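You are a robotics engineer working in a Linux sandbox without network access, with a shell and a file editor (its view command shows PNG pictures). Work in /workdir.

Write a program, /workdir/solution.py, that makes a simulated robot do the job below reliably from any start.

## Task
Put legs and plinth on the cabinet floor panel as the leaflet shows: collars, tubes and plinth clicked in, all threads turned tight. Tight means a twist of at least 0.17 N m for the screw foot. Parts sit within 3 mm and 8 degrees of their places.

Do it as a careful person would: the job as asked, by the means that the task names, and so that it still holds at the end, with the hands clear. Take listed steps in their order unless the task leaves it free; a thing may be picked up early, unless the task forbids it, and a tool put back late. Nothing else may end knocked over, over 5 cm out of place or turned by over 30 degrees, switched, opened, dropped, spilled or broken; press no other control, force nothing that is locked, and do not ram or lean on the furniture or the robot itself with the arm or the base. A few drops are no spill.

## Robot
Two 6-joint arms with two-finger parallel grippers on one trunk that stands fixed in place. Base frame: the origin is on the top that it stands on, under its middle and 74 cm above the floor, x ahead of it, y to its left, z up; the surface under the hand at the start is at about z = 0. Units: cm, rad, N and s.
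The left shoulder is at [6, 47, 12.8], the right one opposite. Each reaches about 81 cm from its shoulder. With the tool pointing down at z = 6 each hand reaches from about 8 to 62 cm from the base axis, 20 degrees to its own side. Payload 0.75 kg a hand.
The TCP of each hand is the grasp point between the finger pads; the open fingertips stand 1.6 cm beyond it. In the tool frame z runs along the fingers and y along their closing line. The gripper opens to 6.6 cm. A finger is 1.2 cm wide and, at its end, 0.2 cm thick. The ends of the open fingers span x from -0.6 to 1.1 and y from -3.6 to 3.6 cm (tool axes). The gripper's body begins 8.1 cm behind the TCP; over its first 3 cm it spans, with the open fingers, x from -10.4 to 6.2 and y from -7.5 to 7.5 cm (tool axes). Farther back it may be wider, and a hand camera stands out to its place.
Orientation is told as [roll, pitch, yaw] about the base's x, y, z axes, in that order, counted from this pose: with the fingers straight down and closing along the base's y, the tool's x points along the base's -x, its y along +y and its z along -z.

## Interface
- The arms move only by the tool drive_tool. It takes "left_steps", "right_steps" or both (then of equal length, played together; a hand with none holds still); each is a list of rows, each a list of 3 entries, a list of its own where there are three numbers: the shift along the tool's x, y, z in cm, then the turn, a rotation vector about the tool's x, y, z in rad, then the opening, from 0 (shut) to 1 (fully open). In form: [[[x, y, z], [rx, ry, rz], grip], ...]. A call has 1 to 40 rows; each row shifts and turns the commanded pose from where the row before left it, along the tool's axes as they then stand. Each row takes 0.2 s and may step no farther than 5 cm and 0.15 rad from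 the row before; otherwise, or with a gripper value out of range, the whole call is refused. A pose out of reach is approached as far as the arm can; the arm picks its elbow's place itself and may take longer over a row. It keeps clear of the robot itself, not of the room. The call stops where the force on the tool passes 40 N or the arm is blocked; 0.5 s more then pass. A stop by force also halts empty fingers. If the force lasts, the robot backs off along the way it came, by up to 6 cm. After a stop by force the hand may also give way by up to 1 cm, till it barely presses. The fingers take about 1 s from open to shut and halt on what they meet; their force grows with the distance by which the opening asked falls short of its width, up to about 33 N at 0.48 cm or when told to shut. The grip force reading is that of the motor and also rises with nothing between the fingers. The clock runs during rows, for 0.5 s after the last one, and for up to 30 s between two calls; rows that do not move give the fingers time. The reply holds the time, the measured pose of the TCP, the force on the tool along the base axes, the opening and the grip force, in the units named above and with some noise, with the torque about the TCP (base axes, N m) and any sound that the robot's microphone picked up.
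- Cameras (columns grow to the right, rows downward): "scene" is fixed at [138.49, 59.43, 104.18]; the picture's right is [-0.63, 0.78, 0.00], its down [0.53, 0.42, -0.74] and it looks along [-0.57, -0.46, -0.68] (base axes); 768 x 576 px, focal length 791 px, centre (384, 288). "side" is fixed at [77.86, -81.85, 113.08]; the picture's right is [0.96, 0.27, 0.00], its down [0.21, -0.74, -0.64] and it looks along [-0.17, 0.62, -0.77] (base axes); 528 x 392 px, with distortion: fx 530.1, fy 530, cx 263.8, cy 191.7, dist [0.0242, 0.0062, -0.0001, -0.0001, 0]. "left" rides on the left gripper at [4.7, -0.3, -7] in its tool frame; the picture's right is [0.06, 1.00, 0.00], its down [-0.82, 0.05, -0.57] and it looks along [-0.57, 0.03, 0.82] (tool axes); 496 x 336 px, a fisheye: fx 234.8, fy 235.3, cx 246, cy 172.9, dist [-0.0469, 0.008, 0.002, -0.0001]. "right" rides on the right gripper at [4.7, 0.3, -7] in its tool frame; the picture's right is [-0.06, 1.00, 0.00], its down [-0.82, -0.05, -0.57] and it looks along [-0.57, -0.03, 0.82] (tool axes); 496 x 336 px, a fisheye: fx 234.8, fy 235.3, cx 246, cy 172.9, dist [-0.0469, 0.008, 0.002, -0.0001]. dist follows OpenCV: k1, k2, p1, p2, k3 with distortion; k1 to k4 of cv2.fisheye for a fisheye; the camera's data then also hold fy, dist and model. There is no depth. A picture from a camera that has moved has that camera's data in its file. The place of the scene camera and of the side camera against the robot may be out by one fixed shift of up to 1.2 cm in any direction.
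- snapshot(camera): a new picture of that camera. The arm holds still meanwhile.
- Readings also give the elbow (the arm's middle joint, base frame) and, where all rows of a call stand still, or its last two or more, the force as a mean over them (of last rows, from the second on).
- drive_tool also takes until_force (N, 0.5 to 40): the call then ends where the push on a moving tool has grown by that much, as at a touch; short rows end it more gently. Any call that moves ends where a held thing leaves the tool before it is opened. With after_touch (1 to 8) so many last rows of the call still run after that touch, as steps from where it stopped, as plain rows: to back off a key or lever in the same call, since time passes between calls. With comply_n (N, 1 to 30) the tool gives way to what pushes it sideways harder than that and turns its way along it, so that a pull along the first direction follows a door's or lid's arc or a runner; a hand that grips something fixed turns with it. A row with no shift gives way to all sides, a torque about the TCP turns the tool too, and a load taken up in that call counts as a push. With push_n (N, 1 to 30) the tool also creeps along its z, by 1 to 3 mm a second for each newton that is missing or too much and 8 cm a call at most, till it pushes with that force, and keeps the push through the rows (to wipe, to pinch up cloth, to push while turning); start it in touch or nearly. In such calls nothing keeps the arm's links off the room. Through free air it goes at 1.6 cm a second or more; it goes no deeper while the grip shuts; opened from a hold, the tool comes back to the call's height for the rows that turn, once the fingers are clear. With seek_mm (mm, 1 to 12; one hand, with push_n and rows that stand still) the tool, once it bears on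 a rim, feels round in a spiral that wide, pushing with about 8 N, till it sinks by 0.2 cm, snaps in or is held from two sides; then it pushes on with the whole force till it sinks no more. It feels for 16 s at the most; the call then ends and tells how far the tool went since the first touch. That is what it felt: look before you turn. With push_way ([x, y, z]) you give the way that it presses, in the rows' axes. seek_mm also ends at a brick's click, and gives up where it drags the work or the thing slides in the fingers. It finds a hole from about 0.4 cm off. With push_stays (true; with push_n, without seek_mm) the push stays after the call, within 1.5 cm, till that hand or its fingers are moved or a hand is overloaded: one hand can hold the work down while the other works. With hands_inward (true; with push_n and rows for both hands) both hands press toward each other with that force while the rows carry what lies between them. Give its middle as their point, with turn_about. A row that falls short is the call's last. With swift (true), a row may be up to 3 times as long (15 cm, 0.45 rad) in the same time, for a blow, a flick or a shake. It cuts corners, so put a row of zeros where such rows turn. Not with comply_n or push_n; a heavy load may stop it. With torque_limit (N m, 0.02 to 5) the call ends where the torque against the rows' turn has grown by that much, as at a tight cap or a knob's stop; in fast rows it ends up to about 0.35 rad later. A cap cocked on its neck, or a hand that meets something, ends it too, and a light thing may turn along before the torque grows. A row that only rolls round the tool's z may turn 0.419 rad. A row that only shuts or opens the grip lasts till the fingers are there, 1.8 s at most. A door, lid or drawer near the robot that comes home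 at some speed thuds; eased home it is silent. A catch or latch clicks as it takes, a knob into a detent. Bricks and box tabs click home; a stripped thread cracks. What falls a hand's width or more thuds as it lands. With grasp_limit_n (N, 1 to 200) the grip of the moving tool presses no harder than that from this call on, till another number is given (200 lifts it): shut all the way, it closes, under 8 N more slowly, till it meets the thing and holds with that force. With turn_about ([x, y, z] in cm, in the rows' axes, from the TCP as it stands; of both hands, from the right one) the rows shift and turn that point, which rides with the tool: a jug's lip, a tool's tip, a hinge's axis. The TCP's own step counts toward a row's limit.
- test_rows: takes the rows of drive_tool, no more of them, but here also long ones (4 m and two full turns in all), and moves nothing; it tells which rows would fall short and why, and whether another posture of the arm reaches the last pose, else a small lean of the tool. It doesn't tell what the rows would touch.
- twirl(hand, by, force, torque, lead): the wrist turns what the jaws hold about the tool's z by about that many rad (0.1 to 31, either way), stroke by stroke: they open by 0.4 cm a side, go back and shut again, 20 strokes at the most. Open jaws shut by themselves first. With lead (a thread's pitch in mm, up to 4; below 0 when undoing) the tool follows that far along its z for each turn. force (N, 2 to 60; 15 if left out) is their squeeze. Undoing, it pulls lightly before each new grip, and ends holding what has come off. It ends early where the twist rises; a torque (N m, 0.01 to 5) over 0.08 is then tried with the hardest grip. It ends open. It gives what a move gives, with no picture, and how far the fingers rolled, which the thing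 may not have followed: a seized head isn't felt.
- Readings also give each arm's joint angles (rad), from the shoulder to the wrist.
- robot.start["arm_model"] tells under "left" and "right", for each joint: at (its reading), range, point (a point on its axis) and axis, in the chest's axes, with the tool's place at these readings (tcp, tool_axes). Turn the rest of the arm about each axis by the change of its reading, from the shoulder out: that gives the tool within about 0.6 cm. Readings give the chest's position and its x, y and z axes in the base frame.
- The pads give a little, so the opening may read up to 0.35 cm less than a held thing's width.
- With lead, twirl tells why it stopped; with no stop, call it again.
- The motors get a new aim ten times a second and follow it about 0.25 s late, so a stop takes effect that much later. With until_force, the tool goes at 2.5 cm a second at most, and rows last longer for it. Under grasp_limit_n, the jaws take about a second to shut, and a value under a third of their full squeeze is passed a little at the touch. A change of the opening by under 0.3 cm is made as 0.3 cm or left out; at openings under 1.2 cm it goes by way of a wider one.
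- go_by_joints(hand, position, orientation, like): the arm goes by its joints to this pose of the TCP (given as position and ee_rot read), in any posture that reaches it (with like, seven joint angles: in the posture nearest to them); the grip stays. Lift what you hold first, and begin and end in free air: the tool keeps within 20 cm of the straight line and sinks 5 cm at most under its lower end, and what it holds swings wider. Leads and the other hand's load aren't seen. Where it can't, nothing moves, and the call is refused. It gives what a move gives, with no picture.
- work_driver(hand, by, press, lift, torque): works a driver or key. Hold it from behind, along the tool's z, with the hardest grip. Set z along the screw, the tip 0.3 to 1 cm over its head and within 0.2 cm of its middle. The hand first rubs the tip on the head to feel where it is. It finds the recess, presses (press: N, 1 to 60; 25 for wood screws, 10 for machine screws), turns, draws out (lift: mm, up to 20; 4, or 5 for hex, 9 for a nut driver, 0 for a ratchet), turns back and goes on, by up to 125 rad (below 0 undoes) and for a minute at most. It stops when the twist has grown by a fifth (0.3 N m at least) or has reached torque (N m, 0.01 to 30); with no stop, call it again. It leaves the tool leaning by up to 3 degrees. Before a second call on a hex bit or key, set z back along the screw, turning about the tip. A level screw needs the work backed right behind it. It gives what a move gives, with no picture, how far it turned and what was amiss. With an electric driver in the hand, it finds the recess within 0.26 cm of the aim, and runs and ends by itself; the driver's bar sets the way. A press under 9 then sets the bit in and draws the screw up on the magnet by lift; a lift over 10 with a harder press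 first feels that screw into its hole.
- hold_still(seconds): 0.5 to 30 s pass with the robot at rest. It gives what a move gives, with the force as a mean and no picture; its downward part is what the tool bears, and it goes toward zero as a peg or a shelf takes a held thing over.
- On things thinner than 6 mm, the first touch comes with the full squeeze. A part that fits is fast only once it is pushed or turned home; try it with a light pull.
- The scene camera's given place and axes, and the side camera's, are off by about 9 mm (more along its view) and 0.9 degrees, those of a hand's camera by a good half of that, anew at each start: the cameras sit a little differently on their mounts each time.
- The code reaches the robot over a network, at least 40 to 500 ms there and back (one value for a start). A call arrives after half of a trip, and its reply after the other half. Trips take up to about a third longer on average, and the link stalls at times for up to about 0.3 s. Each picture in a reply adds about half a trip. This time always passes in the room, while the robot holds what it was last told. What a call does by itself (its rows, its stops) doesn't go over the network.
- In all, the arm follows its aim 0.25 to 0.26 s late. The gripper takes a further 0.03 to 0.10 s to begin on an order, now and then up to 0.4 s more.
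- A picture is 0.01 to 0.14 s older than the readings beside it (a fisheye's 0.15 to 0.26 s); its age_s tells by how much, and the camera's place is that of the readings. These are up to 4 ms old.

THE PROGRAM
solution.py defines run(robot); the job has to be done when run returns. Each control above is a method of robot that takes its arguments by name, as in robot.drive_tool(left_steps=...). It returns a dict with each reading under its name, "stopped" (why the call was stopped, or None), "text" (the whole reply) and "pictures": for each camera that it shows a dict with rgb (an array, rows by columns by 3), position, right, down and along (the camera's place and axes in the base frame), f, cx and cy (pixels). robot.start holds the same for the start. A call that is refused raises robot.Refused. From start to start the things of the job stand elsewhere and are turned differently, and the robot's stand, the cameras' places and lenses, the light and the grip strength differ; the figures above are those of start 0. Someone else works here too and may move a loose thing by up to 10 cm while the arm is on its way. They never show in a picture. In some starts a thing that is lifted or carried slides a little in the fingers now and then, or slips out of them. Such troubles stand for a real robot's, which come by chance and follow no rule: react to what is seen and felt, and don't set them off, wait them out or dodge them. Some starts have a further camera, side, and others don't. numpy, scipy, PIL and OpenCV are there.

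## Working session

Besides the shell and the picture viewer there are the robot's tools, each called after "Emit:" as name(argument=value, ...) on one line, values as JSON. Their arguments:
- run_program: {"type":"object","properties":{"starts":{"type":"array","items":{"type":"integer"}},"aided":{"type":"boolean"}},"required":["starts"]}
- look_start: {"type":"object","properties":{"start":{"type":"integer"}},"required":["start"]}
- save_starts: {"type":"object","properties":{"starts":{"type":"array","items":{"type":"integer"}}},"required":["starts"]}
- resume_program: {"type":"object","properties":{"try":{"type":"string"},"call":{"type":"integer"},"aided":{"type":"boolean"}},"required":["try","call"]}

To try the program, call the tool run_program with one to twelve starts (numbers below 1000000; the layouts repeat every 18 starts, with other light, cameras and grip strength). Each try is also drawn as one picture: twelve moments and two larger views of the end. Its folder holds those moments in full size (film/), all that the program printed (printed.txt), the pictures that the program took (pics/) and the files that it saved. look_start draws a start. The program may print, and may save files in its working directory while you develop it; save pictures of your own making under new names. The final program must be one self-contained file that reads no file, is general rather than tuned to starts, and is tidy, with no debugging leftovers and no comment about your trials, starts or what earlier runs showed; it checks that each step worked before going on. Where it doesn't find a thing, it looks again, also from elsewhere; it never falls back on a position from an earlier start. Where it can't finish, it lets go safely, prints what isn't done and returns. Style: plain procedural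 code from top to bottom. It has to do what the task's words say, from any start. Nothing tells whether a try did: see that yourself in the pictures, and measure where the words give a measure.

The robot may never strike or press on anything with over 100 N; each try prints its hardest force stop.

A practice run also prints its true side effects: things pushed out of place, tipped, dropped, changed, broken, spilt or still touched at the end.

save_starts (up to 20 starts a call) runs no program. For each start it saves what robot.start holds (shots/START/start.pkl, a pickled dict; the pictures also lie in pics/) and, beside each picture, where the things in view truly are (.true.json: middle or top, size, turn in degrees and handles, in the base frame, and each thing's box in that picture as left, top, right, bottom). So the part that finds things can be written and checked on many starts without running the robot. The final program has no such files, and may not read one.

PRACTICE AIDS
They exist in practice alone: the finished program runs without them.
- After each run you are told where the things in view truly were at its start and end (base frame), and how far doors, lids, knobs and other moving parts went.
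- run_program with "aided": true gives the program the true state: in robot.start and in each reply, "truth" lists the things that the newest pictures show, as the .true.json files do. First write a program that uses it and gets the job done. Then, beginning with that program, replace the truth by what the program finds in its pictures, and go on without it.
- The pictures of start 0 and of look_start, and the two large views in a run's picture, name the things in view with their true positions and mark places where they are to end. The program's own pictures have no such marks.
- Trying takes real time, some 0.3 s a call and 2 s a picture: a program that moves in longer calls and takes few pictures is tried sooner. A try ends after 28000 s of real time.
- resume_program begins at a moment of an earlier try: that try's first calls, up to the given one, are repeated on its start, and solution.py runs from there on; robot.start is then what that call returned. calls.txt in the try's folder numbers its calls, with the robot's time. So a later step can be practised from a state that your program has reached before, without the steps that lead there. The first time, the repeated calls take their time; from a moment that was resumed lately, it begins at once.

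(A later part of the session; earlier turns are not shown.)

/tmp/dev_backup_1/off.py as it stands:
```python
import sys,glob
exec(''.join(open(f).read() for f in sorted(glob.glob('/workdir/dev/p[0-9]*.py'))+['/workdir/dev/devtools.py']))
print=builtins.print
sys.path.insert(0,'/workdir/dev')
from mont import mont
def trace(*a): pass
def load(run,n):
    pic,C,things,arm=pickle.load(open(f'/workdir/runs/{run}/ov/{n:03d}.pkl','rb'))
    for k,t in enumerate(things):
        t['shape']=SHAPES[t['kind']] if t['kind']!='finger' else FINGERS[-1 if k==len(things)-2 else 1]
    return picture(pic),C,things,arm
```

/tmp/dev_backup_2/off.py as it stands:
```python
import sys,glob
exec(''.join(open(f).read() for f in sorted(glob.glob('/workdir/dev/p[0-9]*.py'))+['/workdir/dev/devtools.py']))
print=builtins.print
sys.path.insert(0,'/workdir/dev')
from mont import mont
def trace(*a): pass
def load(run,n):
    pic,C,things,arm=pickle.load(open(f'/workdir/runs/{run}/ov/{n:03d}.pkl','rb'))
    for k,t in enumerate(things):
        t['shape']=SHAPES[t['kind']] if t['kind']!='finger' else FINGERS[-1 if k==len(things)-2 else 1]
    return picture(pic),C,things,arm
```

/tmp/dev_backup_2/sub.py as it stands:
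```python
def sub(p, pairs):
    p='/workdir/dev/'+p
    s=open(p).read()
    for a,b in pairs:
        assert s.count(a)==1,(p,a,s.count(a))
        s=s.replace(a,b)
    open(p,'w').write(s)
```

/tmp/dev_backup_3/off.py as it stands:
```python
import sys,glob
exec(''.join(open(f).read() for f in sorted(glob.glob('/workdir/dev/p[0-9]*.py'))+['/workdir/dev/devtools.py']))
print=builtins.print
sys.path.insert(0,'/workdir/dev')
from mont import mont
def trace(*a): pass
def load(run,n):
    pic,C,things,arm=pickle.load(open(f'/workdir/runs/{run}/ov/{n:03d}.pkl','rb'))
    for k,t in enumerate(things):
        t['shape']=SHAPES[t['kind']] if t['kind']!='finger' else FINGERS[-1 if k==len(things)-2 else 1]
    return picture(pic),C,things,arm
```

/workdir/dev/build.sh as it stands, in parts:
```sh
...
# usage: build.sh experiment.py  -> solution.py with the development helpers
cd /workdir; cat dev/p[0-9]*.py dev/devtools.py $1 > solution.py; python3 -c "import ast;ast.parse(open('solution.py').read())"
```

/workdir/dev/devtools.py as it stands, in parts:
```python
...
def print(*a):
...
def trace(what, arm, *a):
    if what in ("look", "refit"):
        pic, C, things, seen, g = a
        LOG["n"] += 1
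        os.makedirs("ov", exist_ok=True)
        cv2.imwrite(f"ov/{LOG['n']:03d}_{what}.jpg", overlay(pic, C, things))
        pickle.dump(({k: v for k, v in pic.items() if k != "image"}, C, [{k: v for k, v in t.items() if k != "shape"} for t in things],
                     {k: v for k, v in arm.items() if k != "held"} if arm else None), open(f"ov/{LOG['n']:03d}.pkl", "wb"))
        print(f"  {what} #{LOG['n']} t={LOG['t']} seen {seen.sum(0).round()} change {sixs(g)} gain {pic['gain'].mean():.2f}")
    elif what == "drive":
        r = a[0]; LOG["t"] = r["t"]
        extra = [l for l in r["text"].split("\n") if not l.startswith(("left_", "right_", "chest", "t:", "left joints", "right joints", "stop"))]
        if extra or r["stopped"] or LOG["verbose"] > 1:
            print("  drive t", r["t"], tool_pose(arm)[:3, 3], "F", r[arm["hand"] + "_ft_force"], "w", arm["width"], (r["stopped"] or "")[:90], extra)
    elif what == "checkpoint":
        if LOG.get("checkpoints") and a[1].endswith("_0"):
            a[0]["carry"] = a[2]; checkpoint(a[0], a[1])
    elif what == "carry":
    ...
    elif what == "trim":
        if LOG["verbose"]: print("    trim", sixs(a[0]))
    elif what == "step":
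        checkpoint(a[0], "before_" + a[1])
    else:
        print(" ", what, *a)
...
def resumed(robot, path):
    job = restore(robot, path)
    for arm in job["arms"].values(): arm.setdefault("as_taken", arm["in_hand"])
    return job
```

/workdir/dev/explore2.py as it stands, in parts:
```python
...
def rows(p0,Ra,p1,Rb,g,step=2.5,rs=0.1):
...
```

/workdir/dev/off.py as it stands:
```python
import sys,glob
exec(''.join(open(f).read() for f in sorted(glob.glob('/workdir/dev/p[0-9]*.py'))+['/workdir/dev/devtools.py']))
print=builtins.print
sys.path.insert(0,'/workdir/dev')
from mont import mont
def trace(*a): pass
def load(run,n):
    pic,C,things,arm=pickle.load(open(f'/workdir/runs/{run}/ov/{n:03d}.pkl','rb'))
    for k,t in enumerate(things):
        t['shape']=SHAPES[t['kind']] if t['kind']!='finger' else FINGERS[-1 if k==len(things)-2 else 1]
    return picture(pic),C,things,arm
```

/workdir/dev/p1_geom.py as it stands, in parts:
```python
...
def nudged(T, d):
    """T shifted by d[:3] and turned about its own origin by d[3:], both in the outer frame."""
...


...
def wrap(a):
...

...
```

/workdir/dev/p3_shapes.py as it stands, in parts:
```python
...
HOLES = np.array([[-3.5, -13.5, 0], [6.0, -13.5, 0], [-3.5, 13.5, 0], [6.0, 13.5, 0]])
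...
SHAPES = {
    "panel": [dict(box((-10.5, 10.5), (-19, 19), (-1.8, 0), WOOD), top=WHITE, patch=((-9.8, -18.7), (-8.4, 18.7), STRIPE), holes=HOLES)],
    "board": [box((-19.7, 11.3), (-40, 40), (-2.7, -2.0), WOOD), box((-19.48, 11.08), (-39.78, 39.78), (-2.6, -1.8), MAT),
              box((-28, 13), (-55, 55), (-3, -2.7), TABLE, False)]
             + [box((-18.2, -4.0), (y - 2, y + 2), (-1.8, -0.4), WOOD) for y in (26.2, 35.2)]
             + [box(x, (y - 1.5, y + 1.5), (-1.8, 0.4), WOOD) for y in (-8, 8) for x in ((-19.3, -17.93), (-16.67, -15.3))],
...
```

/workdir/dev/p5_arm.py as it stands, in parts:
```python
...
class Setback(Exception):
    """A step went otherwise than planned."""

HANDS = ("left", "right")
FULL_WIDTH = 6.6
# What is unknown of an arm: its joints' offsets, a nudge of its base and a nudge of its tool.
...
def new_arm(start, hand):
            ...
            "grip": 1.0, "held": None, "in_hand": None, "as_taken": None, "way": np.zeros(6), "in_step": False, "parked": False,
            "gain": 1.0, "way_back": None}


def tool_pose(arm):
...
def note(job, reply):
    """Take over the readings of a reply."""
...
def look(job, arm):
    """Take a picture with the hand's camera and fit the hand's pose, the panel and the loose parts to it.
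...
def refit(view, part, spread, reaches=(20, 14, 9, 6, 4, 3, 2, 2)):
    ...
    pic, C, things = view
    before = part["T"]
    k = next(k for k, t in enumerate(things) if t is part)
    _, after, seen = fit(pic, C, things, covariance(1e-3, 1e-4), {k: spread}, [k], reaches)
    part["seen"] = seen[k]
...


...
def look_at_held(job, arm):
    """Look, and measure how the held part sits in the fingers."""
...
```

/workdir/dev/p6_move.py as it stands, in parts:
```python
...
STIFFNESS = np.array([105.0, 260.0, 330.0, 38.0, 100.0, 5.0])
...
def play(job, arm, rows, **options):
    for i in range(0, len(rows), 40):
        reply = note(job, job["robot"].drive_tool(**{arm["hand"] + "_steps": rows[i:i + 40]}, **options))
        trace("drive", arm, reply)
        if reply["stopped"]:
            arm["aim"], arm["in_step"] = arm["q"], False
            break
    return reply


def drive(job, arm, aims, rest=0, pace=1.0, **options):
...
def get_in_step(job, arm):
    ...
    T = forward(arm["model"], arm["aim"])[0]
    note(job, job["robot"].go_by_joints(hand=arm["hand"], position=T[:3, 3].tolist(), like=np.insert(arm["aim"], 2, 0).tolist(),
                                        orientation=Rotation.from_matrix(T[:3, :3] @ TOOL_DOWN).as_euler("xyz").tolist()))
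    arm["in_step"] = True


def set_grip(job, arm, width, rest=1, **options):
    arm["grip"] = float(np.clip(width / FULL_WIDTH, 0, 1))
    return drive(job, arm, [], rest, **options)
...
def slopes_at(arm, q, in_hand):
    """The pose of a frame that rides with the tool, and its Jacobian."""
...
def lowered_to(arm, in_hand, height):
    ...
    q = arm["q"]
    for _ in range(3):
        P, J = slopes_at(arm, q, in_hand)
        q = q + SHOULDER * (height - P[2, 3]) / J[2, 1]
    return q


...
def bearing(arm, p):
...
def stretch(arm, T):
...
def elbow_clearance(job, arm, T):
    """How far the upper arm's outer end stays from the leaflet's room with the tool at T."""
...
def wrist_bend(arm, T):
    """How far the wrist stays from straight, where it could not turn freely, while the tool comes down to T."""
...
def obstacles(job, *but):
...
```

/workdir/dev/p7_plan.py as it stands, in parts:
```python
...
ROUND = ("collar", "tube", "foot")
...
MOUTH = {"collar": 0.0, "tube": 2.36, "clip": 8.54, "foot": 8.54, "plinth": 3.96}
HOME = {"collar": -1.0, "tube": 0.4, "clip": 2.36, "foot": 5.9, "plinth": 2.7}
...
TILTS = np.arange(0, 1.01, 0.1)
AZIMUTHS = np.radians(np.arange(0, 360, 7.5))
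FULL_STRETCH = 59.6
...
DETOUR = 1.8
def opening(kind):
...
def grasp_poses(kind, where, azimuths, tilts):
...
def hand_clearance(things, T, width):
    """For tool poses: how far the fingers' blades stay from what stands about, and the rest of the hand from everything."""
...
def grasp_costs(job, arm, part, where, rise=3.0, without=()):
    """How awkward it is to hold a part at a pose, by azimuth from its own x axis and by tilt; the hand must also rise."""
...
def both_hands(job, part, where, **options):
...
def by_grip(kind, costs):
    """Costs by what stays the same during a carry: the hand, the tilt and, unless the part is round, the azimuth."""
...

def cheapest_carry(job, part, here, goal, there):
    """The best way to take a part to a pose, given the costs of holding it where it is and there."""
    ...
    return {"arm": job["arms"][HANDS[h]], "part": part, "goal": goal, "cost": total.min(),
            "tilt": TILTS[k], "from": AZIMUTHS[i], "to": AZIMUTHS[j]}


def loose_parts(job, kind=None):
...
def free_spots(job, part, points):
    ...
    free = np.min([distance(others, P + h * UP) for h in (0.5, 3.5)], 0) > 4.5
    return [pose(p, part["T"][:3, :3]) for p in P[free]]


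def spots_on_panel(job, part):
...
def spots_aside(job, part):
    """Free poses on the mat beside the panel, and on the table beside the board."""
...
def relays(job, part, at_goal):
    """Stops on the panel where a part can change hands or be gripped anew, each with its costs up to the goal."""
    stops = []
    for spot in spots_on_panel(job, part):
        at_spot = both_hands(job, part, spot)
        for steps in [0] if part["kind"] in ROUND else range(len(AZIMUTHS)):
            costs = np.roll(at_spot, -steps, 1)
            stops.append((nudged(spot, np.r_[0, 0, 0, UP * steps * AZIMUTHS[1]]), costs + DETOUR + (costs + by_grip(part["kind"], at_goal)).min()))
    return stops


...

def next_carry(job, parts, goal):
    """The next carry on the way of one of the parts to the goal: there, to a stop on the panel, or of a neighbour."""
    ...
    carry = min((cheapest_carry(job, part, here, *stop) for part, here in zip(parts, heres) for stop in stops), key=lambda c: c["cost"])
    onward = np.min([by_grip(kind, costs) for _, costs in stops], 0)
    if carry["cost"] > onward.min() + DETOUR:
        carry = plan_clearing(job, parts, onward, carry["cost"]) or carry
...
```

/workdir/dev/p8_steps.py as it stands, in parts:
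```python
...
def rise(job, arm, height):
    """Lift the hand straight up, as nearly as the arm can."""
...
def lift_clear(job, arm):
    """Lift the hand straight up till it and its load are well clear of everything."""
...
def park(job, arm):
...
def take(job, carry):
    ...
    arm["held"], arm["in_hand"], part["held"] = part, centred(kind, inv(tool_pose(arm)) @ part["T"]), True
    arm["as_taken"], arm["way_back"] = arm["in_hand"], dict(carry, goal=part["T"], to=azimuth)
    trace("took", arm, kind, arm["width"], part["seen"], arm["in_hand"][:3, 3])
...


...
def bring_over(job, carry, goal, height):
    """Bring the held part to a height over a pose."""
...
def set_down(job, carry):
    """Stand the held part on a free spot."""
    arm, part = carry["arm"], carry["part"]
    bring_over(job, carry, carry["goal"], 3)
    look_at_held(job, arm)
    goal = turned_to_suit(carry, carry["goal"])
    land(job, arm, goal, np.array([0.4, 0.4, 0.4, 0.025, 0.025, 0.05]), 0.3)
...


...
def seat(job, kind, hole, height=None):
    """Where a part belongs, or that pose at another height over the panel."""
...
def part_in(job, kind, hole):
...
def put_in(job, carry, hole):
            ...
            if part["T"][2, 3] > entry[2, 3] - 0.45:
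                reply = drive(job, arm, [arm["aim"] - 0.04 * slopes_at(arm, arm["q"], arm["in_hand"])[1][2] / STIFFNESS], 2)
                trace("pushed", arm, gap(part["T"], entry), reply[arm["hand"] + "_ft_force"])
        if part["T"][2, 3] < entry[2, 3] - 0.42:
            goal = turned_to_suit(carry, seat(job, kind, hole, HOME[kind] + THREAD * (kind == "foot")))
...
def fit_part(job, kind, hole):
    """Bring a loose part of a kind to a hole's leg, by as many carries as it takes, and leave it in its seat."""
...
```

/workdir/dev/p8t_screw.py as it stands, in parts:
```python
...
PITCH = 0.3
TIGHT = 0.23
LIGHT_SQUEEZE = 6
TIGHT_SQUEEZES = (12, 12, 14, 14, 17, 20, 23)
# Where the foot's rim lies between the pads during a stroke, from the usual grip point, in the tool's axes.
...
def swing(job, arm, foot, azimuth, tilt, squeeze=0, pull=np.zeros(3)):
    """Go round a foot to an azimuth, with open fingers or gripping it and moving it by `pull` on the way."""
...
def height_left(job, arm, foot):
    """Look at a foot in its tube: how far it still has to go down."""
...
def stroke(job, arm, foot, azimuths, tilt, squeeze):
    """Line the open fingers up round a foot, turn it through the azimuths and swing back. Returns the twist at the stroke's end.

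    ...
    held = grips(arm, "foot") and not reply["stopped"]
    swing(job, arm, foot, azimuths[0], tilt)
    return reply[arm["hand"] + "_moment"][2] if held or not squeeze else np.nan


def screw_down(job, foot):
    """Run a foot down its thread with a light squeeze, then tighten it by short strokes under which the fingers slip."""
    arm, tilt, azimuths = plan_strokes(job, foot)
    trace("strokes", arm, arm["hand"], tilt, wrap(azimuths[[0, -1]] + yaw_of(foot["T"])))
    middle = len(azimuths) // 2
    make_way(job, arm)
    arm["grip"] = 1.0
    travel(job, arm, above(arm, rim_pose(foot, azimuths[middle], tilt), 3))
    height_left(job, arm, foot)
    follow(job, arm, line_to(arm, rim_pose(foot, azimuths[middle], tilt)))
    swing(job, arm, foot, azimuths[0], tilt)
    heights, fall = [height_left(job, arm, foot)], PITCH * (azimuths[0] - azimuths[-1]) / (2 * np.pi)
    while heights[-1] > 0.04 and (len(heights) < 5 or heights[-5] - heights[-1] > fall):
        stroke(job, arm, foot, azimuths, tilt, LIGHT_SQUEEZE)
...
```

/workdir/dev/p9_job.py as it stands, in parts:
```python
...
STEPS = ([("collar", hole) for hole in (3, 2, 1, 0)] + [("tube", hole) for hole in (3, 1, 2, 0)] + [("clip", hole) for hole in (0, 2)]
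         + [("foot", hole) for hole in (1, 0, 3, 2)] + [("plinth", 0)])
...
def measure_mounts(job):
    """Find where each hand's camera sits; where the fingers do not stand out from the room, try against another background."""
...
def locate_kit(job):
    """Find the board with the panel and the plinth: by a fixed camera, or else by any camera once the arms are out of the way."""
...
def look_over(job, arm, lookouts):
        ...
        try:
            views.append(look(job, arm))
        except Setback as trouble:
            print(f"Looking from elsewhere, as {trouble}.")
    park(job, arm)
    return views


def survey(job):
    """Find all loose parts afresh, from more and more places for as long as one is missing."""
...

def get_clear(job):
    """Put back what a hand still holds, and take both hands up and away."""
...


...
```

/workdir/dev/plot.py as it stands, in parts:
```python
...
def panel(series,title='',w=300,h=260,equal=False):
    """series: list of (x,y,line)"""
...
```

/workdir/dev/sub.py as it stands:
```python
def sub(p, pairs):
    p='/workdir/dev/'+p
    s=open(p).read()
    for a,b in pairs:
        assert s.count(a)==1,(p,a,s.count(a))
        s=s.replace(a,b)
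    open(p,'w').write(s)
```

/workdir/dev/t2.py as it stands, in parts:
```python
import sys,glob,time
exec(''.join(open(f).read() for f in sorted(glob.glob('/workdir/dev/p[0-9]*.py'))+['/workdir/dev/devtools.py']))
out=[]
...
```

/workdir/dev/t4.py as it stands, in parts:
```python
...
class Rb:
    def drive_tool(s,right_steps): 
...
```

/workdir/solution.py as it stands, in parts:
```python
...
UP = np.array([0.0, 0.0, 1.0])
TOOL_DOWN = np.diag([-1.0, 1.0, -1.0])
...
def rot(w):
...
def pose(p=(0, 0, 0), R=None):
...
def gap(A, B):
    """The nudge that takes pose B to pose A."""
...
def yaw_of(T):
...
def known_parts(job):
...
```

```bash
cd /workdir; for f in runs/022*/log.txt; do echo "$f: $(grep -hE '^(Setback|Stopping|Letting|Looking|Not done|Legs and)' $f | cut -c1-60 | uniq -c | tr -s ' ' | tr '\n' '|')"; done; grep -l "steps farther" runs/*/log.txt; ls runs/022_start10/*.pkl | head -3;  ls runs/021_start*/cp_before_collar3.pkl
```

```text
runs/022_start0/log.txt:  1 Setback: the fingers have no hold of a foot.| 2 Setback: the left hand's picture does not match the kit.| 2 Setback: a plinth is not where it was seen.| 1 Legs and plinth are fitted.|
runs/022_start10/log.txt:  4 Setback: the fingers have no hold of a foot.|
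runs/022_start13/log.txt:  2 Setback: the fingers have no hold of a foot.| 1 Legs and plinth are fitted.|
runs/022_start15/log.txt:  1 Setback: the fingers have no hold of a foot.| 2 Setback: the left hand's picture does not match the kit.|
runs/022_start20/log.txt:  5 Setback: the right hand's picture does not match the kit.| 1 Stopping, as a tube could not be fitted.| 1 Not done: tube 3, tube 1, clip 1, clip 3, foot 2, foot 1, fo|
runs/022_start5/log.txt:  2 Setback: the fingers have no hold of a foot.| 1 Setback: a foot does not go into its seat.| 5 Setback: a part is not to be found.| 1 Stopping, as a foot could not be fitted.| 1 Not done: foot 3, plinth.|
runs/022_start58/log.txt:  1 Setback: a tube is not where it was seen.| 5 Setback: a part is not to be found.| 1 Stopping, as a tube could not be fitted.| 1 Not done: tube 1, clip 1, clip 3, foot 2, foot 1, foot 4, fo|
runs/022_start7/log.txt:  2 Setback: the fingers have no hold of a foot.| 1 Legs and plinth are fitted.|
runs/021_start15/log.txt
runs/022_start10/cp_before_clip0.pkl
runs/022_start10/cp_before_clip2.pkl
runs/022_start10/cp_before_collar0.pkl
runs/021_start0/cp_before_collar3.pkl
runs/021_start10/cp_before_collar3.pkl
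runs/021_start13/cp_before_collar3.pkl
runs/021_start15/cp_before_collar3.pkl
runs/021_start20/cp_before_collar3.pkl
runs/021_start5/cp_before_collar3.pkl
runs/021_start58/cp_before_collar3.pkl
runs/021_start7/cp_before_collar3.pkl
```

```bash
cd /workdir; grep -B12 -A3 "a tube is not where" runs/022_start58/log.txt | cut -c1-700; grep -A25 "a tube is not where" runs/022_start58/log.txt | grep -E "found|Setback" | head; echo; grep -A2 "does not go into" runs/022_start5/log.txt | cut -c1-700; ls -la --time-style=full-iso runs/022_start58/solution.py dev/p4b_find.py; diff <(sed -n '/finding the kit/,/knowing where/p' runs/022_start58/solution.py) dev/p4b_find.py | head -40
```

```text
  shows tube [45. 28.]
    trim [-0.09  0.17  0.24] [0.1 0.  0.3]
    trim [-0.09 -0.12  0.15] [-0.3 -0.3 -0.1]
  took tube 3.25 [45. 28.] [ 2.43 -0.    4.4 ]
  look #56 t=387.5 seen [168. 159.] change [-0.    0.02  0.03] [-0.  0.  0.] gain 0.80
  refit #57 t=387.5 seen [44. 24.] change [0.28 0.3  0.16] [ 3.1 -2.7  0. ] gain 0.80
    trim [-0.01 -0.13  0.  ] [ 0.6 -0.7  0. ]
  landed tube [ 0.14  0.29  0.15 -0.    0.   -0.  ]
CARRY t=395.4 left tube [51.03 -0.96  2.7 ] -> [64.33 19.11  3.1 ] {'cost': 0.15, 'tilt': 0.6, 'from': 4.71, 'to': 5.76}
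  look #58 t=403.9 seen [291. 212.] change [ 0.06 -0.05  0.07] [-0.2 -0.   0. ] gain 1.50
  shows tube [59.49 16.51]
  fill tube [59.49 16.51] 932 616
Setback: a tube is not where it was seen.
   TRUTH clip [63.5, 31.7, 1.7] y90; clip [63.5, 40.7, 1.7] y90; collar [65.2, -7.9, 3.4] y121; tube [53.5, -4.6, 6.0] y156 TILT 63; foot [52.5, 31.7, 3.0] y90; collar [55.6, 19.0, 3.4] y128; tube [51.1, -39.2, 4.1] y67; foot [43.8, 31.7, 3.0] y90; collar [55.7, -8.0, 3.4] y58; tube [58.9, -39.3, 4.1] y75; foot [52.5, 40.7, 3.0] y90; collar [65.1, 19.1, 3.4] y109; tube [43.3, -20.5, 5.0] y90; foot [43.8, 40.7, 3.0] y90; plinth [42.9, 5.5, 5.5] y90; panel [59.1, 5.5, 1.8] y90
  look #60 t=409.6 seen [722. 631.] change [-0.01  0.62  0.72] [-0.4 -0.3  0.1] gain 1.07
  look #61 t=413.2 seen [247. 190.] change [0.02 0.   0.05] [ 0.1 -0.1 -0.1] gain 1.85
Setback: a tube is not where it was seen.
  found tube [ 49.91 -39.15  -0.  ] 0 0.87
  found tube [ 42.4  -20.34   0.9 ] 0 0.86
  found tube [ 57.71 -39.2   -0.  ] 0 0.83
  found foot [43.31 40.86  0.9 ] 0 0.82
  found foot [52.01 40.79  0.9 ] 0 0.81
  found foot [52.1  31.79  0.9 ] 0 0.8
  found clip [64.1  31.75  0.9 ] 0 0.72
  found foot [43.25 31.86  0.9 ] 0 0.74
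  found clip [64.16 40.75  0.9 ] 0 0.62

Setback: a foot does not go into its seat.
   TRUTH clip [50.3, -9.0, 5.9] y83; clip [53.8, 17.7, 5.9] y79; collar [54.8, 17.6, 3.4] y141; tube [64.2, 16.3, 7.2] y150; foot [52.5, 31.7, 3.0] y90; collar [60.6, -10.4, 3.4] y124; tube [60.6, -10.4, 7.2] y83; foot [43.8, 31.7, 3.0] y90; collar [51.2, -9.2, 3.4] y89; tube [51.2, -9.2, 7.2] y97; foot [60.6, -10.4, 10.6] y53; collar [64.2, 16.3, 3.4] y104; tube [54.8, 17.6, 7.2] y112; foot [51.1, -9.2, 15.3] y75 TILT 3; plinth [42.9, 5.5, 5.5] y90; panel [56.4, 3.7, 1.8] y82
  look #173 t=1394.8 seen [182. 159.] change [ 0.01 -0.    0.  ] [ 0. -0.  0.] gain 1.36
-rw-r--r-- 1 agent agent  8718 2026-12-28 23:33:34.373096739 +0000 dev/p4b_find.py
-rw-r--r-- 1 agent agent 88133 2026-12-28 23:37:52.448589979 +0000 runs/022_start58/solution.py
0a1
> 
164,165d164
< 
< # ---------------------------------------------------------------- knowing where a hand really is
```

```bash
cd /workdir/dev; python3 - <<'E'
from sub import sub
sub('p8t_screw.py',[
('''def screw_down(job, foot):
    """Run a foot down its thread with a light squeeze, then tighten it by short strokes under which the fingers slip."""
''','''def run_down(job, arm, foot, azimuths, tilt):
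    """Turn a foot down its thread with as light a squeeze as will do, till it is seen to go no lower."""
    swing(job, arm, foot, azimuths[0], tilt)
    heights, squeeze = [height_left(job, arm, foot)], LIGHT_SQUEEZE
    fall = PITCH * (azimuths[0] - azimuths[-1]) / (2 * np.pi)
    while max(heights[-2:]) > 0.04:
        if len(heights) > 4 and heights[-5] - heights[-1] < fall:
            if heights[-1] < SEATED:
                return
            if squeeze >= TIGHT_SQUEEZES[0]:
                raise Setback("a foot does not go down its thread")
            heights, squeeze = heights[-1:], squeeze + 2
        stroke(job, arm, foot, azimuths, tilt, squeeze)
        heights.append(height_left(job, arm, foot))


def tighten(job, arm, foot, azimuths, tilt):
    """Make strokes under which the fingers slip, till two have met enough twist beyond what the empty hand reads."""
    swing(job, arm, foot, azimuths[0], tilt)
    idle, twists = max(stroke(job, arm, foot, azimuths, tilt, 0) for _ in range(2)), []
    for squeeze in TIGHT_SQUEEZES:
        twist = stroke(job, arm, foot, azimuths, tilt, squeeze) - idle
        trace("tight", arm, squeeze, twist)
        if height_left(job, arm, foot) < SEATED and twist > TIGHT:
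            twists.append(twist)
        if len(twists) == 2:
            return min(twists)
    raise Setback("a foot does not get tight")


def screw_down(job, foot):
    """Run a foot down its thread by long strokes, and tighten it by short ones."""
'''),
('''    swing(job, arm, foot, azimuths[0], tilt)
    heights, fall = [height_left(job, arm, foot)], PITCH * (azimuths[0] - azimuths[-1]) / (2 * np.pi)
    while heights[-1] > 0.04 and (len(heights) < 5 or heights[-5] - heights[-1] > fall):
        stroke(job, arm, foot, azimuths, tilt, LIGHT_SQUEEZE)
        heights.append(height_left(job, arm, foot))
    short = azimuths[max(middle - 2, 0):middle + 3]
    swing(job, arm, foot, short[0], tilt)
    idle, passes = stroke(job, arm, foot, short, tilt, 0), 0
    for squeeze in TIGHT_SQUEEZES:
        twist = stroke(job, arm, foot, short, tilt, squeeze) - idle
        passes += height_left(job, arm, foot) < 0.2 and twist > TIGHT
        trace("tight", arm, squeeze, twist)
        if passes == 2:
            foot["tight"] = True
            return lift_clear(job, arm)
    raise Setback("a foot does not get tight")
''','''    run_down(job, arm, foot, azimuths, tilt)
    foot["twist"] = tighten(job, arm, foot, azimuths[max(middle - 2, 0):middle + 3], tilt)
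    lift_clear(job, arm)
'''),
("TIGHT = 0.23\n","SEATED = 0.2\nTIGHT = 0.23\n"),
("TIGHT_SQUEEZES = (12, 12, 14, 14, 17, 20, 23)","TIGHT_SQUEEZES = (12, 12, 12, 14, 14, 14, 16, 16, 18, 20)"),
])
sub('p6_move.py',[
('''        reply = note(job, job["robot"].drive_tool(**{arm["hand"] + "_steps": rows[i:i + 40]}, **options))
        trace("drive", arm, reply)
''','''        try:
            reply = note(job, job["robot"].drive_tool(**{arm["hand"] + "_steps": rows[i:i + 40]}, **options))
        except job["robot"].Refused as refusal:
            arm["aim"], arm["in_step"] = arm["q"], False
            raise Setback(refusal)
        trace("drive", arm, reply)
'''),
('''    note(job, job["robot"].go_by_joints(hand=arm["hand"], position=T[:3, 3].tolist(), like=np.insert(arm["aim"], 2, 0).tolist(),
                                        orientation=Rotation.from_matrix(T[:3, :3] @ TOOL_DOWN).as_euler("xyz").tolist()))
    arm["in_step"] = True
''','''    try:
        note(job, job["robot"].go_by_joints(hand=arm["hand"], position=T[:3, 3].tolist(), like=np.insert(arm["aim"], 2, 0).tolist(),
                                            orientation=Rotation.from_matrix(T[:3, :3] @ TOOL_DOWN).as_euler("xyz").tolist()))
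        arm["in_step"] = True
    except job["robot"].Refused as refusal:
        print(f"Going on from the readings: {refusal}")
'''),
])
sub('p5_arm.py',[
('''HANDS = ("left", "right")
''','''def succeeds(action, *arguments):
    """Carry out an action, and tell of any trouble instead of passing it on."""
    try:
        action(*arguments)
        return True
    except Exception as trouble:
        print(f"Setback: {trouble}.")
        trace("exception", None, trouble)
        return False


HANDS = ("left", "right")
'''),
('"way_back": None','"carry": None'),
('''    before = part["T"]
''','''    before = part["T"]  # dev
'''),
])
sub('p7_plan.py',[
('''            "tilt": TILTS[k], "from": AZIMUTHS[i], "to": AZIMUTHS[j]}''','''            "tilt": TILTS[k], "from": AZIMUTHS[i], "to": AZIMUTHS[j], "grip": (h, i, k)}'''),
('''    return [pose(p, part["T"][:3, :3]) for p in P[free]]''','''    return [pose(p, rot(UP * yaw_of(part["T"]))) for p in P[free]]'''),
('''def next_carry(''','''def plan_putting_down(job, carry):
    """The way to the handiest place where a part can be left as it is held; the plinth goes back in its stand."""
    part, here = carry["part"], np.full((len(HANDS), len(AZIMUTHS), len(TILTS)), np.inf)
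    here[carry["grip"]] = 0
    spots = [carry["source"]] if part["kind"] == "plinth" else spots_on_panel(job, part) + spots_aside(job, part)
    carries = [cheapest_carry(job, part, here, spot, both_hands(job, part, spot)) for spot in spots]
    return min(carries + [dict(carry, goal=carry["source"], to=carry["from"], cost=1e3)], key=lambda c: c["cost"])


def next_carry('''),
])
sub('p8_steps.py',[
('''arm["as_taken"], arm["way_back"] = arm["in_hand"], dict(carry, goal=part["T"], to=azimuth)''','''arm["as_taken"], arm["carry"] = arm["in_hand"], dict(carry, source=part["T"])'''),
('''    bring_over(job, carry, carry["goal"], 3)
    look_at_held(job, arm)
''','''    bring_over(job, carry, carry["goal"], 3)
    succeeds(look_at_held, job, arm)
'''),
('''                reply = drive(job, arm, [arm["aim"] - 0.04 * slopes_at(arm, arm["q"], arm["in_hand"])[1][2] / STIFFNESS], 2)
                trace("pushed", arm, gap(part["T"], entry), reply[arm["hand"] + "_ft_force"])
''','''                drive(job, arm, [arm["aim"] - 0.04 * slopes_at(arm, arm["q"], arm["in_hand"])[1][2] / STIFFNESS], 2)
                trace("pushed", arm, gap(part["T"], entry))
'''),
('''    for _ in range(3):
        look_at_held(job, arm)
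        off = wrap''','''    for _ in range(3):
        look_at_held(job, arm)
        off = wrap'''),
])
s=open('p9_job.py').read()
s=s[:s.index('def get_clear')]+'''def put_down(job, arm):
    lift_clear(job, arm)
    set_down(job, plan_putting_down(job, arm["carry"]))


def withdraw(job, arm):
    """Open the fingers if they are shut on something, and take the hand up and away."""
    if arm["held"] is not None:
        arm["held"]["held"], arm["held"] = False, None
    if arm["grip"] == 0 and arm["width"] > 0.6:
        set_grip(job, arm, arm["width"] + 1.8)
    rise(job, arm, 17 - tool_pose(arm)[2, 3])
    park(job, arm)


def get_clear(job):
    """Put down what a hand still holds, and park both hands."""
    for arm in job["arms"].values():
        if arm["held"] is not None and arm["width"] > 0.6:
            succeeds(put_down, job, arm)
        if not arm["parked"]:
            succeeds(withdraw, job, arm)


def name_of(kind, hole):
    return kind if kind == "plinth" else f"{kind} {hole + 1}"


def do_step(job, kind, hole, afresh):
    if afresh:
        survey(job)
    if part_in(job, kind, hole) is None:
        trace("step", None, job, f"{kind}{hole}")
        fit_part(job, kind, hole)
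    if kind == "foot":
        screw_down(job, part_in(job, kind, hole))
        print(f"The {name_of(kind, hole)} is tight, at a twist of {part_in(job, kind, hole)['twist']:.2f} N m or more.")
    else:
        print(f"The {name_of(kind, hole)} " + ("is on its tube." if kind == "clip" else "has clicked in."))


def assemble(job, to_do):
    """Work off the steps. After a setback, get clear, look at everything again and have another go."""
    locate_kit(job)
    measure_mounts(job)
    setbacks = 0
    while to_do and setbacks < 5:
        if succeeds(do_step, job, *to_do[0], setbacks > 0 or not known_parts(job)):
            del to_do[0]
            setbacks = 0
        else:
            get_clear(job)
            setbacks += 1


def run(robot):
    job = {"robot": robot, "snaps": 0, "things": [], "kept_clear": [], "arms": {hand: new_arm(robot.start, hand) for hand in HANDS}}
    to_do = list(STEPS)
    succeeds(assemble, job, to_do)
    get_clear(job)
    print("Not done: " + ", ".join(name_of(*step) for step in to_do) + "." if to_do else "Legs and plinth are fitted.")
'''
open('p9_job.py','w').write(s)
sub('p9_job.py',[('''        try:
            views.append(look(job, arm))
        except Setback as trouble:
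            print(f"Looking from elsewhere, as {trouble}.")
''','''        try:
            views.append(look(job, arm))
        except Setback as trouble:
            print(f"Looking from elsewhere, as {trouble}.")
''')])
sub('devtools.py',[('''    elif what == "step":''','''    elif what == "exception":
        if not isinstance(a[0], Setback):
            import traceback; print("".join(traceback.format_exception(type(a[0]), a[0], a[0].__traceback__)))
    elif what == "step":'''),
('''    for arm in job["arms"].values(): arm.setdefault("as_taken", arm["in_hand"])''','''    for arm in job["arms"].values(): arm.setdefault("as_taken", arm["in_hand"]); arm.setdefault("carry", None)''')])
E
cat > final.py <<'E'
# builds the tidy program: final.py [out]
import glob,sys,re,ast
src=''.join(open(f).read() for f in sorted(glob.glob('/workdir/dev/p[0-9]*.py')))
lines=[l for l in src.split('\n') if not l.strip().startswith('trace(') and not l.endswith('# dev')]
src='\n'.join(lines)
src=re.sub(r'\n*(# -{20,} [^\n]*)\n+',r'\n\n\n\1\n\n',src)
src=re.sub(r'(# -{20,} [^\n]*)\n\n(def |class )',r'\1\n\n\2',src)
src=open('/workdir/dev/head.txt').read()+src.lstrip('\n').rstrip('\n')+'\n'
ast.parse(src); assert 'trace(' not in src
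open(sys.argv[1] if len(sys.argv)>1 else '/workdir/solution.py','w').write(src)
print(len(src.split('\n')),'lines')
E
cat > head.txt <<'E'
"""Fit four legs and the plinth to the cabinet floor panel.

The kit's parts are modelled as simple solids and fitted to the edges in the cameras' pictures. Each picture from a hand
also corrects the model of that arm, whose joints are soft. Collars, tubes and the plinth are pressed till they click,
clips are slid over their tubes, and feet are turned down till they bear the twist that is asked for.
"""
E
python3 final.py /tmp/final.py; python3 -m pyflakes /tmp/final.py 2>&1 | head; for r in 022_start15 022_start7; do python3 t1.py $r 0 | cut -c1-175 | grep -E "clip|foot|plinth|seed"; done
```

```text
python3.13: No module named pyflakes
clip 0 3.4s left clip [64.51 40.54] -> [55.84  6.47] yaw 0.13 cost 9.2 tilt 0.7 wrist [ 0.81  0.53 -1.11] [-0.36  0.57  0.64] 0.0 0.0
clip 0 0.9s right clip [55.69  6.43] -> [55.88 -8.03] yaw 0.00 cost 6.3 tilt 0.8 wrist [-0.28  0.69  0.26] [-0.41  0.37  0.39] 0.0 0.0
clip 2 0.2s left clip [64.54 31.54] -> [55.8  18.97] yaw 0.00 cost 0.0 tilt 0.3 wrist [ 0.13  1.06 -0.19] [0.03 1.04 0.13] 0.0 0.0
foot 1 5.3s left foot [43.92 40.58] -> [55.84  4.47] yaw 0.00 cost 3.7 tilt 0.7 wrist [ 1.27  0.5  -1.76] [ 0.39  0.63 -0.48] 0.0 0.0
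foot 1 0.6s right foot [55.75  4.45] -> [65.38 -8.01] yaw 0.00 cost 1.5 tilt 0.9 wrist [-0.6   0.55  0.64] [ 0.1   0.56 -0.26] 0.0 0.0
foot 0 4.3s left foot [52.61 40.61] -> [55.84  4.47] yaw 0.00 cost 3.4 tilt 0.6 wrist [ 0.75  0.49 -1.08] [ 0.39  0.86 -0.58] 0.0 0.0
foot 0 0.5s right foot [55.65  4.69] -> [55.88 -8.03] yaw 0.00 cost 1.4 tilt 0.9 wrist [-0.6   0.56  0.64] [-0.73  0.45  0.79] 0.0 0.0
foot 3 0.4s left foot [43.94 31.58] -> [65.3  18.99] yaw 0.00 cost 0.5 tilt 0.7 wrist [ 1.21  0.54 -1.73] [0.02 0.74 0.07] 0.0 0.0
foot 2 0.3s left foot [52.64 31.61] -> [55.8  18.97] yaw 0.00 cost 0.0 tilt 0.3 wrist [0.05 0.81 0.05] [ 0.08  1.21 -0.03] 0.0 0.0
plinth 0 0.0s left plinth [44.23  5.48] -> [52.44  5.46] yaw 0.00 cost 1.2 tilt 0.5 wrist [ 0.53  0.99 -1.08] [ 0.5   1.26 -1.05] 0.0 0.0
seed 0 carries 25 worst 6.3
clip 0 3.9s left clip [63.14 39.84] -> [54.79  5.51] yaw 0.13 cost 8.8 tilt 0.7 wrist [ 0.84  0.5  -1.18] [-0.37  0.52  0.62] 0.0 0.0
clip 0 1.1s right clip [54.64  5.48] -> [54.97 -8.99] yaw 0.01 cost 6.0 tilt 0.8 wrist [-0.19  0.67  0.29] [-0.3   0.36  0.4 ] 0.0 0.0
clip 2 0.3s left clip [63.24 30.69] -> [54.63 18.01] yaw 0.01 cost 0.0 tilt 0.3 wrist [ 0.13  1.01 -0.23] [0.03 1.   0.11] 0.0 0.0
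foot 1 6.0s left foot [42.54 39.55] -> [54.81  3.51] yaw 0.00 cost 3.5 tilt 0.6 wrist [ 0.92  0.38 -1.29] [ 0.4   0.82 -0.62] 0.0 0.0
foot 1 0.6s right foot [54.72  3.49] -> [64.47 -8.87] yaw 0.01 cost 1.4 tilt 0.9 wrist [-0.51  0.55  0.68] [ 0.22  0.55 -0.26] 0.0 0.0
foot 0 4.5s left foot [51.24 39.65] -> [54.81  3.51] yaw 0.00 cost 3.3 tilt 0.6 wrist [ 0.77  0.46 -1.13] [ 0.4   0.82 -0.62] 0.0 0.0
foot 0 0.5s right foot [54.62  3.74] -> [54.97 -8.99] yaw 0.01 cost 1.3 tilt 0.9 wrist [-0.51  0.56  0.68] [-0.63  0.44  0.8 ] 0.0 0.0
foot 3 0.4s left foot [42.65 30.55] -> [64.13 18.13] yaw 0.01 cost 0.5 tilt 0.7 wrist [ 1.21  0.51 -1.76] [0.02 0.69 0.05] 0.0 0.0
foot 2 0.3s left foot [51.19 30.65] -> [54.63 18.01] yaw 0.01 cost 0.0 tilt 0.3 wrist [0.06 0.77 0.02] [ 0.08  1.17 -0.05] 0.0 0.0
plinth 0 0.0s left plinth [43.2   4.38] -> [51.4   4.47] yaw 0.01 cost 1.0 tilt 0.5 wrist [ 0.52  0.95 -1.09] [ 0.5   1.21 -1.07] 0.0 0.0
seed 0 carries 25 worst 6.0Traceback (most recent call last):
  File "/workdir/dev/final.py", line 9, in <module>
    ast.parse(src); assert 'trace(' not in src
                           ^^^^^^^^^^^^^^^^^^^
AssertionError
```

```bash
cd /workdir/dev; sed -i "s/assert 'trace(' not in src/assert not re.search(r'(?<!np\\\\.)trace\\\\(',src)/" final.py; python3 final.py /tmp/final.py
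cat > t16.py <<'E'
from off import *
for run in sys.argv[1:]:
    job=pickle.load(open(f'/workdir/runs/{run}/cp_before_collar3.pkl','rb'))
    for t in job["things"]: t["shape"] = SHAPES[t["kind"]]
    K=job['panel']['T']
    for kind in ('collar','tube'):
        for h,t in enumerate(loose_parts(job,kind)): t['T']=K@pose(HOLES[h]+HOME[kind]*UP); t['hole']=h
    part=loose_parts(job,'clip')[0]; goal=seat(job,'clip',0)
    for hand in HANDS:
        arm=job['arms'][hand]; c=grasp_costs(job,arm,part,goal,rise=MOUTH['clip']-HOME['clip']+1)
        for n in np.argsort(c.ravel())[:4 if hand=='right' else 1]:
            i,k=np.unravel_index(n,c.shape)
            if not np.isfinite(c[i,k]): break
            T=grasp_poses('clip',goal,AZIMUTHS[i:i+1],TILTS[k:k+1])
            things = [t for t in obstacles(job, part) if "hole" not in t or np.linalg.norm(t["T"][:2, 3] - goal[:2,3]) > 1]
            lug = {"kind": "lug", "T": goal, "shape": part["shape"][1:]}
            print(run,hand,f"cost {c[i,k]:.1f} az {wrap(AZIMUTHS[i]):.2f} tilt {TILTS[k]:.1f} clear {hand_clearance(things,T,opening('clip'))[0]:.2f} lug {hand_clearance([lug],T,4.48)[0]:.2f} spare {FULL_STRETCH-stretch(arm,T+pose(7.2*UP)-np.eye(4))[0]:.1f} bent {wrist_bend(arm,T)[0]:.2f} elbow {elbow_clearance(job,arm,T)[0]:.1f} swing {wrap(yaw_of(goal)+AZIMUTHS[i]-bearing(arm,goal[:3,3])):.2f}")
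E
python3 t16.py 022_start15 022_start7 022_start0 022_start13 022_start5
```

```text
1758 lines
022_start15 right cost 0.1 az 0.39 tilt 0.6 clear 2.94 lug 0.84 spare 3.9 bent 0.67 elbow 12.2 swing -0.27
022_start15 right cost 0.2 az 0.26 tilt 0.6 clear 2.75 lug 1.19 spare 3.4 bent 0.72 elbow 11.3 swing -0.40
022_start15 right cost 0.2 az 0.39 tilt 0.7 clear 2.03 lug 0.76 spare 5.8 bent 0.55 elbow 13.0 swing -0.27
022_start15 right cost 0.2 az 0.52 tilt 0.5 clear 4.26 lug 0.62 spare 2.2 bent 0.77 elbow 11.9 swing -0.14
022_start7 right cost 0.1 az 0.39 tilt 0.6 clear 2.92 lug 0.84 spare 4.1 bent 0.67 elbow 12.1 swing -0.26
022_start7 right cost 0.2 az 0.26 tilt 0.6 clear 2.73 lug 1.19 spare 3.6 bent 0.71 elbow 11.3 swing -0.39
022_start7 right cost 0.2 az 0.39 tilt 0.7 clear 1.99 lug 0.76 spare 6.0 bent 0.54 elbow 12.9 swing -0.26
022_start7 right cost 0.2 az 0.52 tilt 0.5 clear 4.23 lug 0.62 spare 2.4 bent 0.76 elbow 11.8 swing -0.13
022_start0 right cost 0.1 az 0.52 tilt 0.5 clear 4.24 lug 0.62 spare 2.7 bent 0.76 elbow 12.0 swing -0.14
022_start0 right cost 0.1 az 0.39 tilt 0.6 clear 2.93 lug 0.84 spare 4.4 bent 0.66 elbow 12.4 swing -0.27
022_start0 right cost 0.2 az 0.39 tilt 0.5 clear 3.92 lug 0.93 spare 2.4 bent 0.78 elbow 11.4 swing -0.27
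022_start0 right cost 0.2 az 0.26 tilt 0.6 clear 2.74 lug 1.19 spare 3.8 bent 0.71 elbow 11.5 swing -0.40
022_start13 right cost 0.1 az 0.52 tilt 0.5 clear 4.25 lug 0.62 spare 2.8 bent 0.75 elbow 12.3 swing -0.14
022_start13 right cost 0.1 az 0.39 tilt 0.6 clear 2.94 lug 0.84 spare 4.5 bent 0.66 elbow 12.6 swing -0.27
022_start13 right cost 0.1 az 0.39 tilt 0.5 clear 3.92 lug 0.93 spare 2.6 bent 0.77 elbow 11.6 swing -0.27
022_start13 right cost 0.2 az 0.26 tilt 0.6 clear 2.74 lug 1.19 spare 3.9 bent 0.71 elbow 11.7 swing -0.41
022_start5 right cost 0.1 az 0.39 tilt 0.6 clear 2.89 lug 0.84 spare 4.3 bent 0.66 elbow 12.4 swing -0.27
022_start5 right cost 0.1 az 0.52 tilt 0.5 clear 4.19 lug 0.62 spare 2.6 bent 0.76 elbow 12.0 swing -0.14
022_start5 right cost 0.2 az 0.26 tilt 0.6 clear 2.70 lug 1.19 spare 3.7 bent 0.71 elbow 11.5 swing -0.40
022_start5 right cost 0.2 az 0.39 tilt 0.7 clear 1.96 lug 0.76 spare 6.2 bent 0.54 elbow 13.1 swing -0.27
```

```bash
cd /workdir/dev; cat > t16.py <<'E'
from off import *
def parts_of(job,arm,part,where,az,tilt):
    kind=part['kind']
    T=grasp_poses(kind,where,np.array([az]),np.array([tilt]))
    things = [t for t in obstacles(job, part) if "hole" not in t or np.linalg.norm(t["T"][:2, 3] - where[:2,3]) > 1]
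    lug = {"kind": "lug", "T": where, "shape": part["shape"][1:]}
    return f"{arm['hand']} at {where[:2,3]} az {wrap(az):.2f} tilt {tilt:.1f} clear {hand_clearance(things,T,opening(kind))[0]:.2f} lug {hand_clearance([lug],T,4.48)[0]:.2f} spare {FULL_STRETCH-stretch(arm,T+pose(3*UP)-np.eye(4))[0]:.1f} bent {wrist_bend(arm,T)[0]:.2f} elbow {elbow_clearance(job,arm,T)[0]:.1f} swing {wrap(yaw_of(where)+az-bearing(arm,where[:3,3])):.2f}"
for run in sys.argv[1:]:
    job=pickle.load(open(f'/workdir/runs/{run}/cp_before_collar3.pkl','rb'))
    for t in job["things"]: t["shape"] = SHAPES[t["kind"]]
    K=job['panel']['T']
    for kind in ('collar','tube'):
        for h,t in enumerate(loose_parts(job,kind)): t['T']=K@pose(HOLES[h]+HOME[kind]*UP); t['hole']=h
    for _ in range(2):
        c=next_carry(job,loose_parts(job,'clip'),seat(job,'clip',0)); p=c['part']
        print(run,round(c['cost'],1),parts_of(job,c['arm'],p,p['T'],c['from'],c['tilt']),'\n      ->',parts_of(job,c['arm'],p,c['goal'],c['to'],c['tilt']))
        p['T']=c['goal']
E
python3 t16.py 022_start15 022_start13
```

```text
022_start15 9.2 left at [64.51 40.54] az -0.52 tilt 0.7 clear 1.46 lug 0.44 spare 11.1 bent 0.49 elbow 15.6 swing -0.42 
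      -> left at [55.84  6.47] az -0.52 tilt 0.7 clear 2.03 lug 0.44 spare 6.8 bent 0.52 elbow 2.6 swing 0.28
022_start15 6.2 right at [55.84  6.47] az 0.39 tilt 0.9 clear 0.45 lug 0.61 spare 0.9 bent 0.55 elbow 4.4 swing -0.30 
      -> right at [55.88 -8.03] az 0.39 tilt 0.9 clear 1.34 lug 0.61 spare 10.3 bent 0.33 elbow 13.8 swing -0.27
022_start13 6.3 left at [63.84 41.47] az -0.52 tilt 0.7 clear 1.49 lug 0.44 spare 12.4 bent 0.47 elbow 16.1 swing -0.42 
      -> left at [55.37  5.31] az -0.52 tilt 0.7 clear 1.79 lug 0.44 spare 6.5 bent 0.49 elbow 2.6 swing 0.18
022_start13 2.9 right at [55.37  5.31] az 0.39 tilt 0.8 clear 1.32 lug 0.65 spare 0.6 bent 0.69 elbow 4.3 swing -0.42 
      -> right at [55.47 -7.19] az 0.39 tilt 0.8 clear 1.58 lug 0.65 spare 9.3 bent 0.42 elbow 13.8 swing -0.27
```

```bash
cd /workdir/dev; python3 - <<'E'
from sub import sub
sub('p7_plan.py',[('''    """Stops on the panel where a part can change hands or be gripped anew, each with its costs up to the goal."""
    stops = []
    for spot in spots_on_panel(job, part):
        at_spot = both_hands(job, part, spot)
        for steps in [0] if part["kind"] in ROUND else range(len(AZIMUTHS)):
            costs = np.roll(at_spot, -steps, 1)
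            stops.append((nudged(spot, np.r_[0, 0, 0, UP * steps * AZIMUTHS[1]]), costs + DETOUR + (costs + by_grip(part["kind"], at_goal)).min()))
    return stops
''','''    """Stops on the panel where a part can change hands or be gripped anew, with their costs up to the goal by one more stop at most."""
    kind, spots = part["kind"], []
    for spot in spots_on_panel(job, part):
        at_spot = both_hands(job, part, spot)
        for steps in [0] if kind in ROUND else range(len(AZIMUTHS)):
            spots.append((nudged(spot, np.r_[0, 0, 0, UP * steps * AZIMUTHS[1]]), np.roll(at_spot, -steps, 1)))
    stops = []
    for _ in range(2):
        onward = least_by_grip(kind, [(None, at_goal)] + stops)
        stops = [(spot, costs + DETOUR + (costs + onward).min()) for spot, costs in spots]
    return stops
'''),
('''def cheapest_carry(''','''def least_by_grip(kind, stops):
    return np.min([by_grip(kind, costs) for _, costs in stops], 0)


def cheapest_carry('''),
('''    onward = np.min([by_grip(kind, costs) for _, costs in stops], 0)
''','''    onward = least_by_grip(kind, stops)
''')])
sub('t16.py',[("for _ in range(2):","for _ in range(4):"),("        p['T']=c['goal']","        p['T']=c['goal']\n        if c['last']: break")])
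E
python3 t16.py 022_start15 022_start7 022_start13
```

```text
022_start15 9.2 left at [64.51 40.54] az -0.52 tilt 0.7 clear 1.46 lug 0.44 spare 11.1 bent 0.49 elbow 15.6 swing -0.42 
      -> left at [55.84  6.47] az -0.52 tilt 0.7 clear 2.03 lug 0.44 spare 6.8 bent 0.52 elbow 2.6 swing 0.28
022_start15 6.2 right at [55.84  6.47] az 0.39 tilt 0.9 clear 0.45 lug 0.61 spare 0.9 bent 0.55 elbow 4.4 swing -0.30 
      -> right at [55.88 -8.03] az 0.39 tilt 0.9 clear 1.34 lug 0.61 spare 10.3 bent 0.33 elbow 13.8 swing -0.27
022_start7 8.8 left at [63.14 39.84] az -0.52 tilt 0.7 clear 1.60 lug 0.44 spare 11.8 bent 0.49 elbow 15.9 swing -0.43 
      -> left at [54.79  5.51] az -0.52 tilt 0.7 clear 2.00 lug 0.44 spare 7.2 bent 0.51 elbow 2.9 swing 0.28
022_start7 5.6 right at [54.79  5.51] az 0.52 tilt 0.8 clear 0.86 lug 0.27 spare 0.2 bent 0.62 elbow 4.7 swing -0.17 
      -> right at [54.97 -8.99] az 0.52 tilt 0.8 clear 2.03 lug 0.27 spare 9.4 bent 0.35 elbow 14.3 swing -0.13
022_start13 6.3 left at [63.84 41.47] az -0.52 tilt 0.7 clear 1.49 lug 0.44 spare 12.4 bent 0.47 elbow 16.1 swing -0.42 
      -> left at [55.37  5.31] az -0.52 tilt 0.7 clear 1.79 lug 0.44 spare 6.5 bent 0.49 elbow 2.6 swing 0.18
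022_start13 2.9 right at [55.37  5.31] az 0.39 tilt 0.8 clear 1.32 lug 0.65 spare 0.6 bent 0.69 elbow 4.3 swing -0.42 
      -> right at [55.47 -7.19] az 0.39 tilt 0.8 clear 1.58 lug 0.65 spare 9.3 bent 0.42 elbow 13.8 swing -0.27
```

```bash
cd /workdir; grep -c leant runs/02[12]*/log.txt | tr '\n' ' '; echo; for r in 022_start10 022_start15 022_start7; do python3 dev/summ.py runs/$r | grep -E "^ *[0-9]+ l .*->\(5[0-9],-?[0-9]\)" | cut -c1-90; done; grep -h leant runs/02[12]*/log.txt | cut -c1-260 | awk 'NR%4==1' | head -8
```

```text
runs/021_start0/log.txt:0 runs/021_start10/log.txt:7 runs/021_start13/log.txt:0 runs/021_start15/log.txt:0 runs/021_start20/log.txt:0 runs/021_start5/log.txt:0 runs/021_start58/log.txt:0 runs/021_start7/log.txt:0 runs/022_start0/log.txt:1 runs/022_start10/log.txt:6 runs/022_start13/log.txt:0 runs/022_start15/log.txt:8 runs/022_start20/log.txt:0 runs/022_start5/log.txt:0 runs/022_start58/log.txt:0 runs/022_start7/log.txt:0 
  639 l clip   ->(55,1) t0.6 w4.38 SLID[0.01, -0.01, 0.1][-0.2, -0.4, 6.4] L(-1.6,0.7,1)
  771 l foot   ->(55,3) t0.5 w5.01 L(-0.8,-1.2,-0)
  567 l clip   ->(56,2) t0.6 w4.39 L(-1.3,-0.8,-0)
  692 l foot   ->(56,4) t0.6 w5.0 L(0.6,-3.3,0)
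  595 l clip   ->(55,2) t0.6 w4.38 L(-0.9,0.5,-1)
  715 l foot   ->(55,4) t0.5 w5.02 L(-2.3,-0.3,-1)
  drive t 959.9 [55.19  1.61  6.75] F [-0.9, 2.0, 6.3] w 4.34  ['the left upper arm leant on something, up to 11 N']
  drive t 965.7 [55.32  1.6   6.44] F [-4.9, 4.1, -3.2] w 4.33  ['the left upper arm leant on something, up to 12 N']
  drive t 1349.3 [ 49.57 -12.09  20.6 ] F [10.6, -11.7, 5.1] w 5.01 stopped in row 28 (left hand): the force on the tool passed its limit at 40 N (the reading ['the left upper arm leant on something, up to 23 N']
  drive t 1357.4 [ 49.28 -11.53  17.66] F [4.4, -5.0, 3.5] w 5.01 stopped in row 3 (left hand): the force on the tool passed its limit at 40 N (the readings ['the left upper arm leant on something, up to 36 N', 'hardest press of base, trunk or arm so far: 35 N
  drive t 1143.6 [52.26 -9.2  19.06] F [18.3, -19.8, 3.0] w 5.0  ['the left upper arm leant on something, up to 23 N', 'hardest press of base, trunk or arm so far: 32 N']
  drive t 1149.4 [52.84 -8.74 17.4 ] F [-2.8, 2.6, 1.3] w 5.0  ['the left upper arm leant on something, up to 26 N', 'hardest press of base, trunk or arm so far: 32 N']
```

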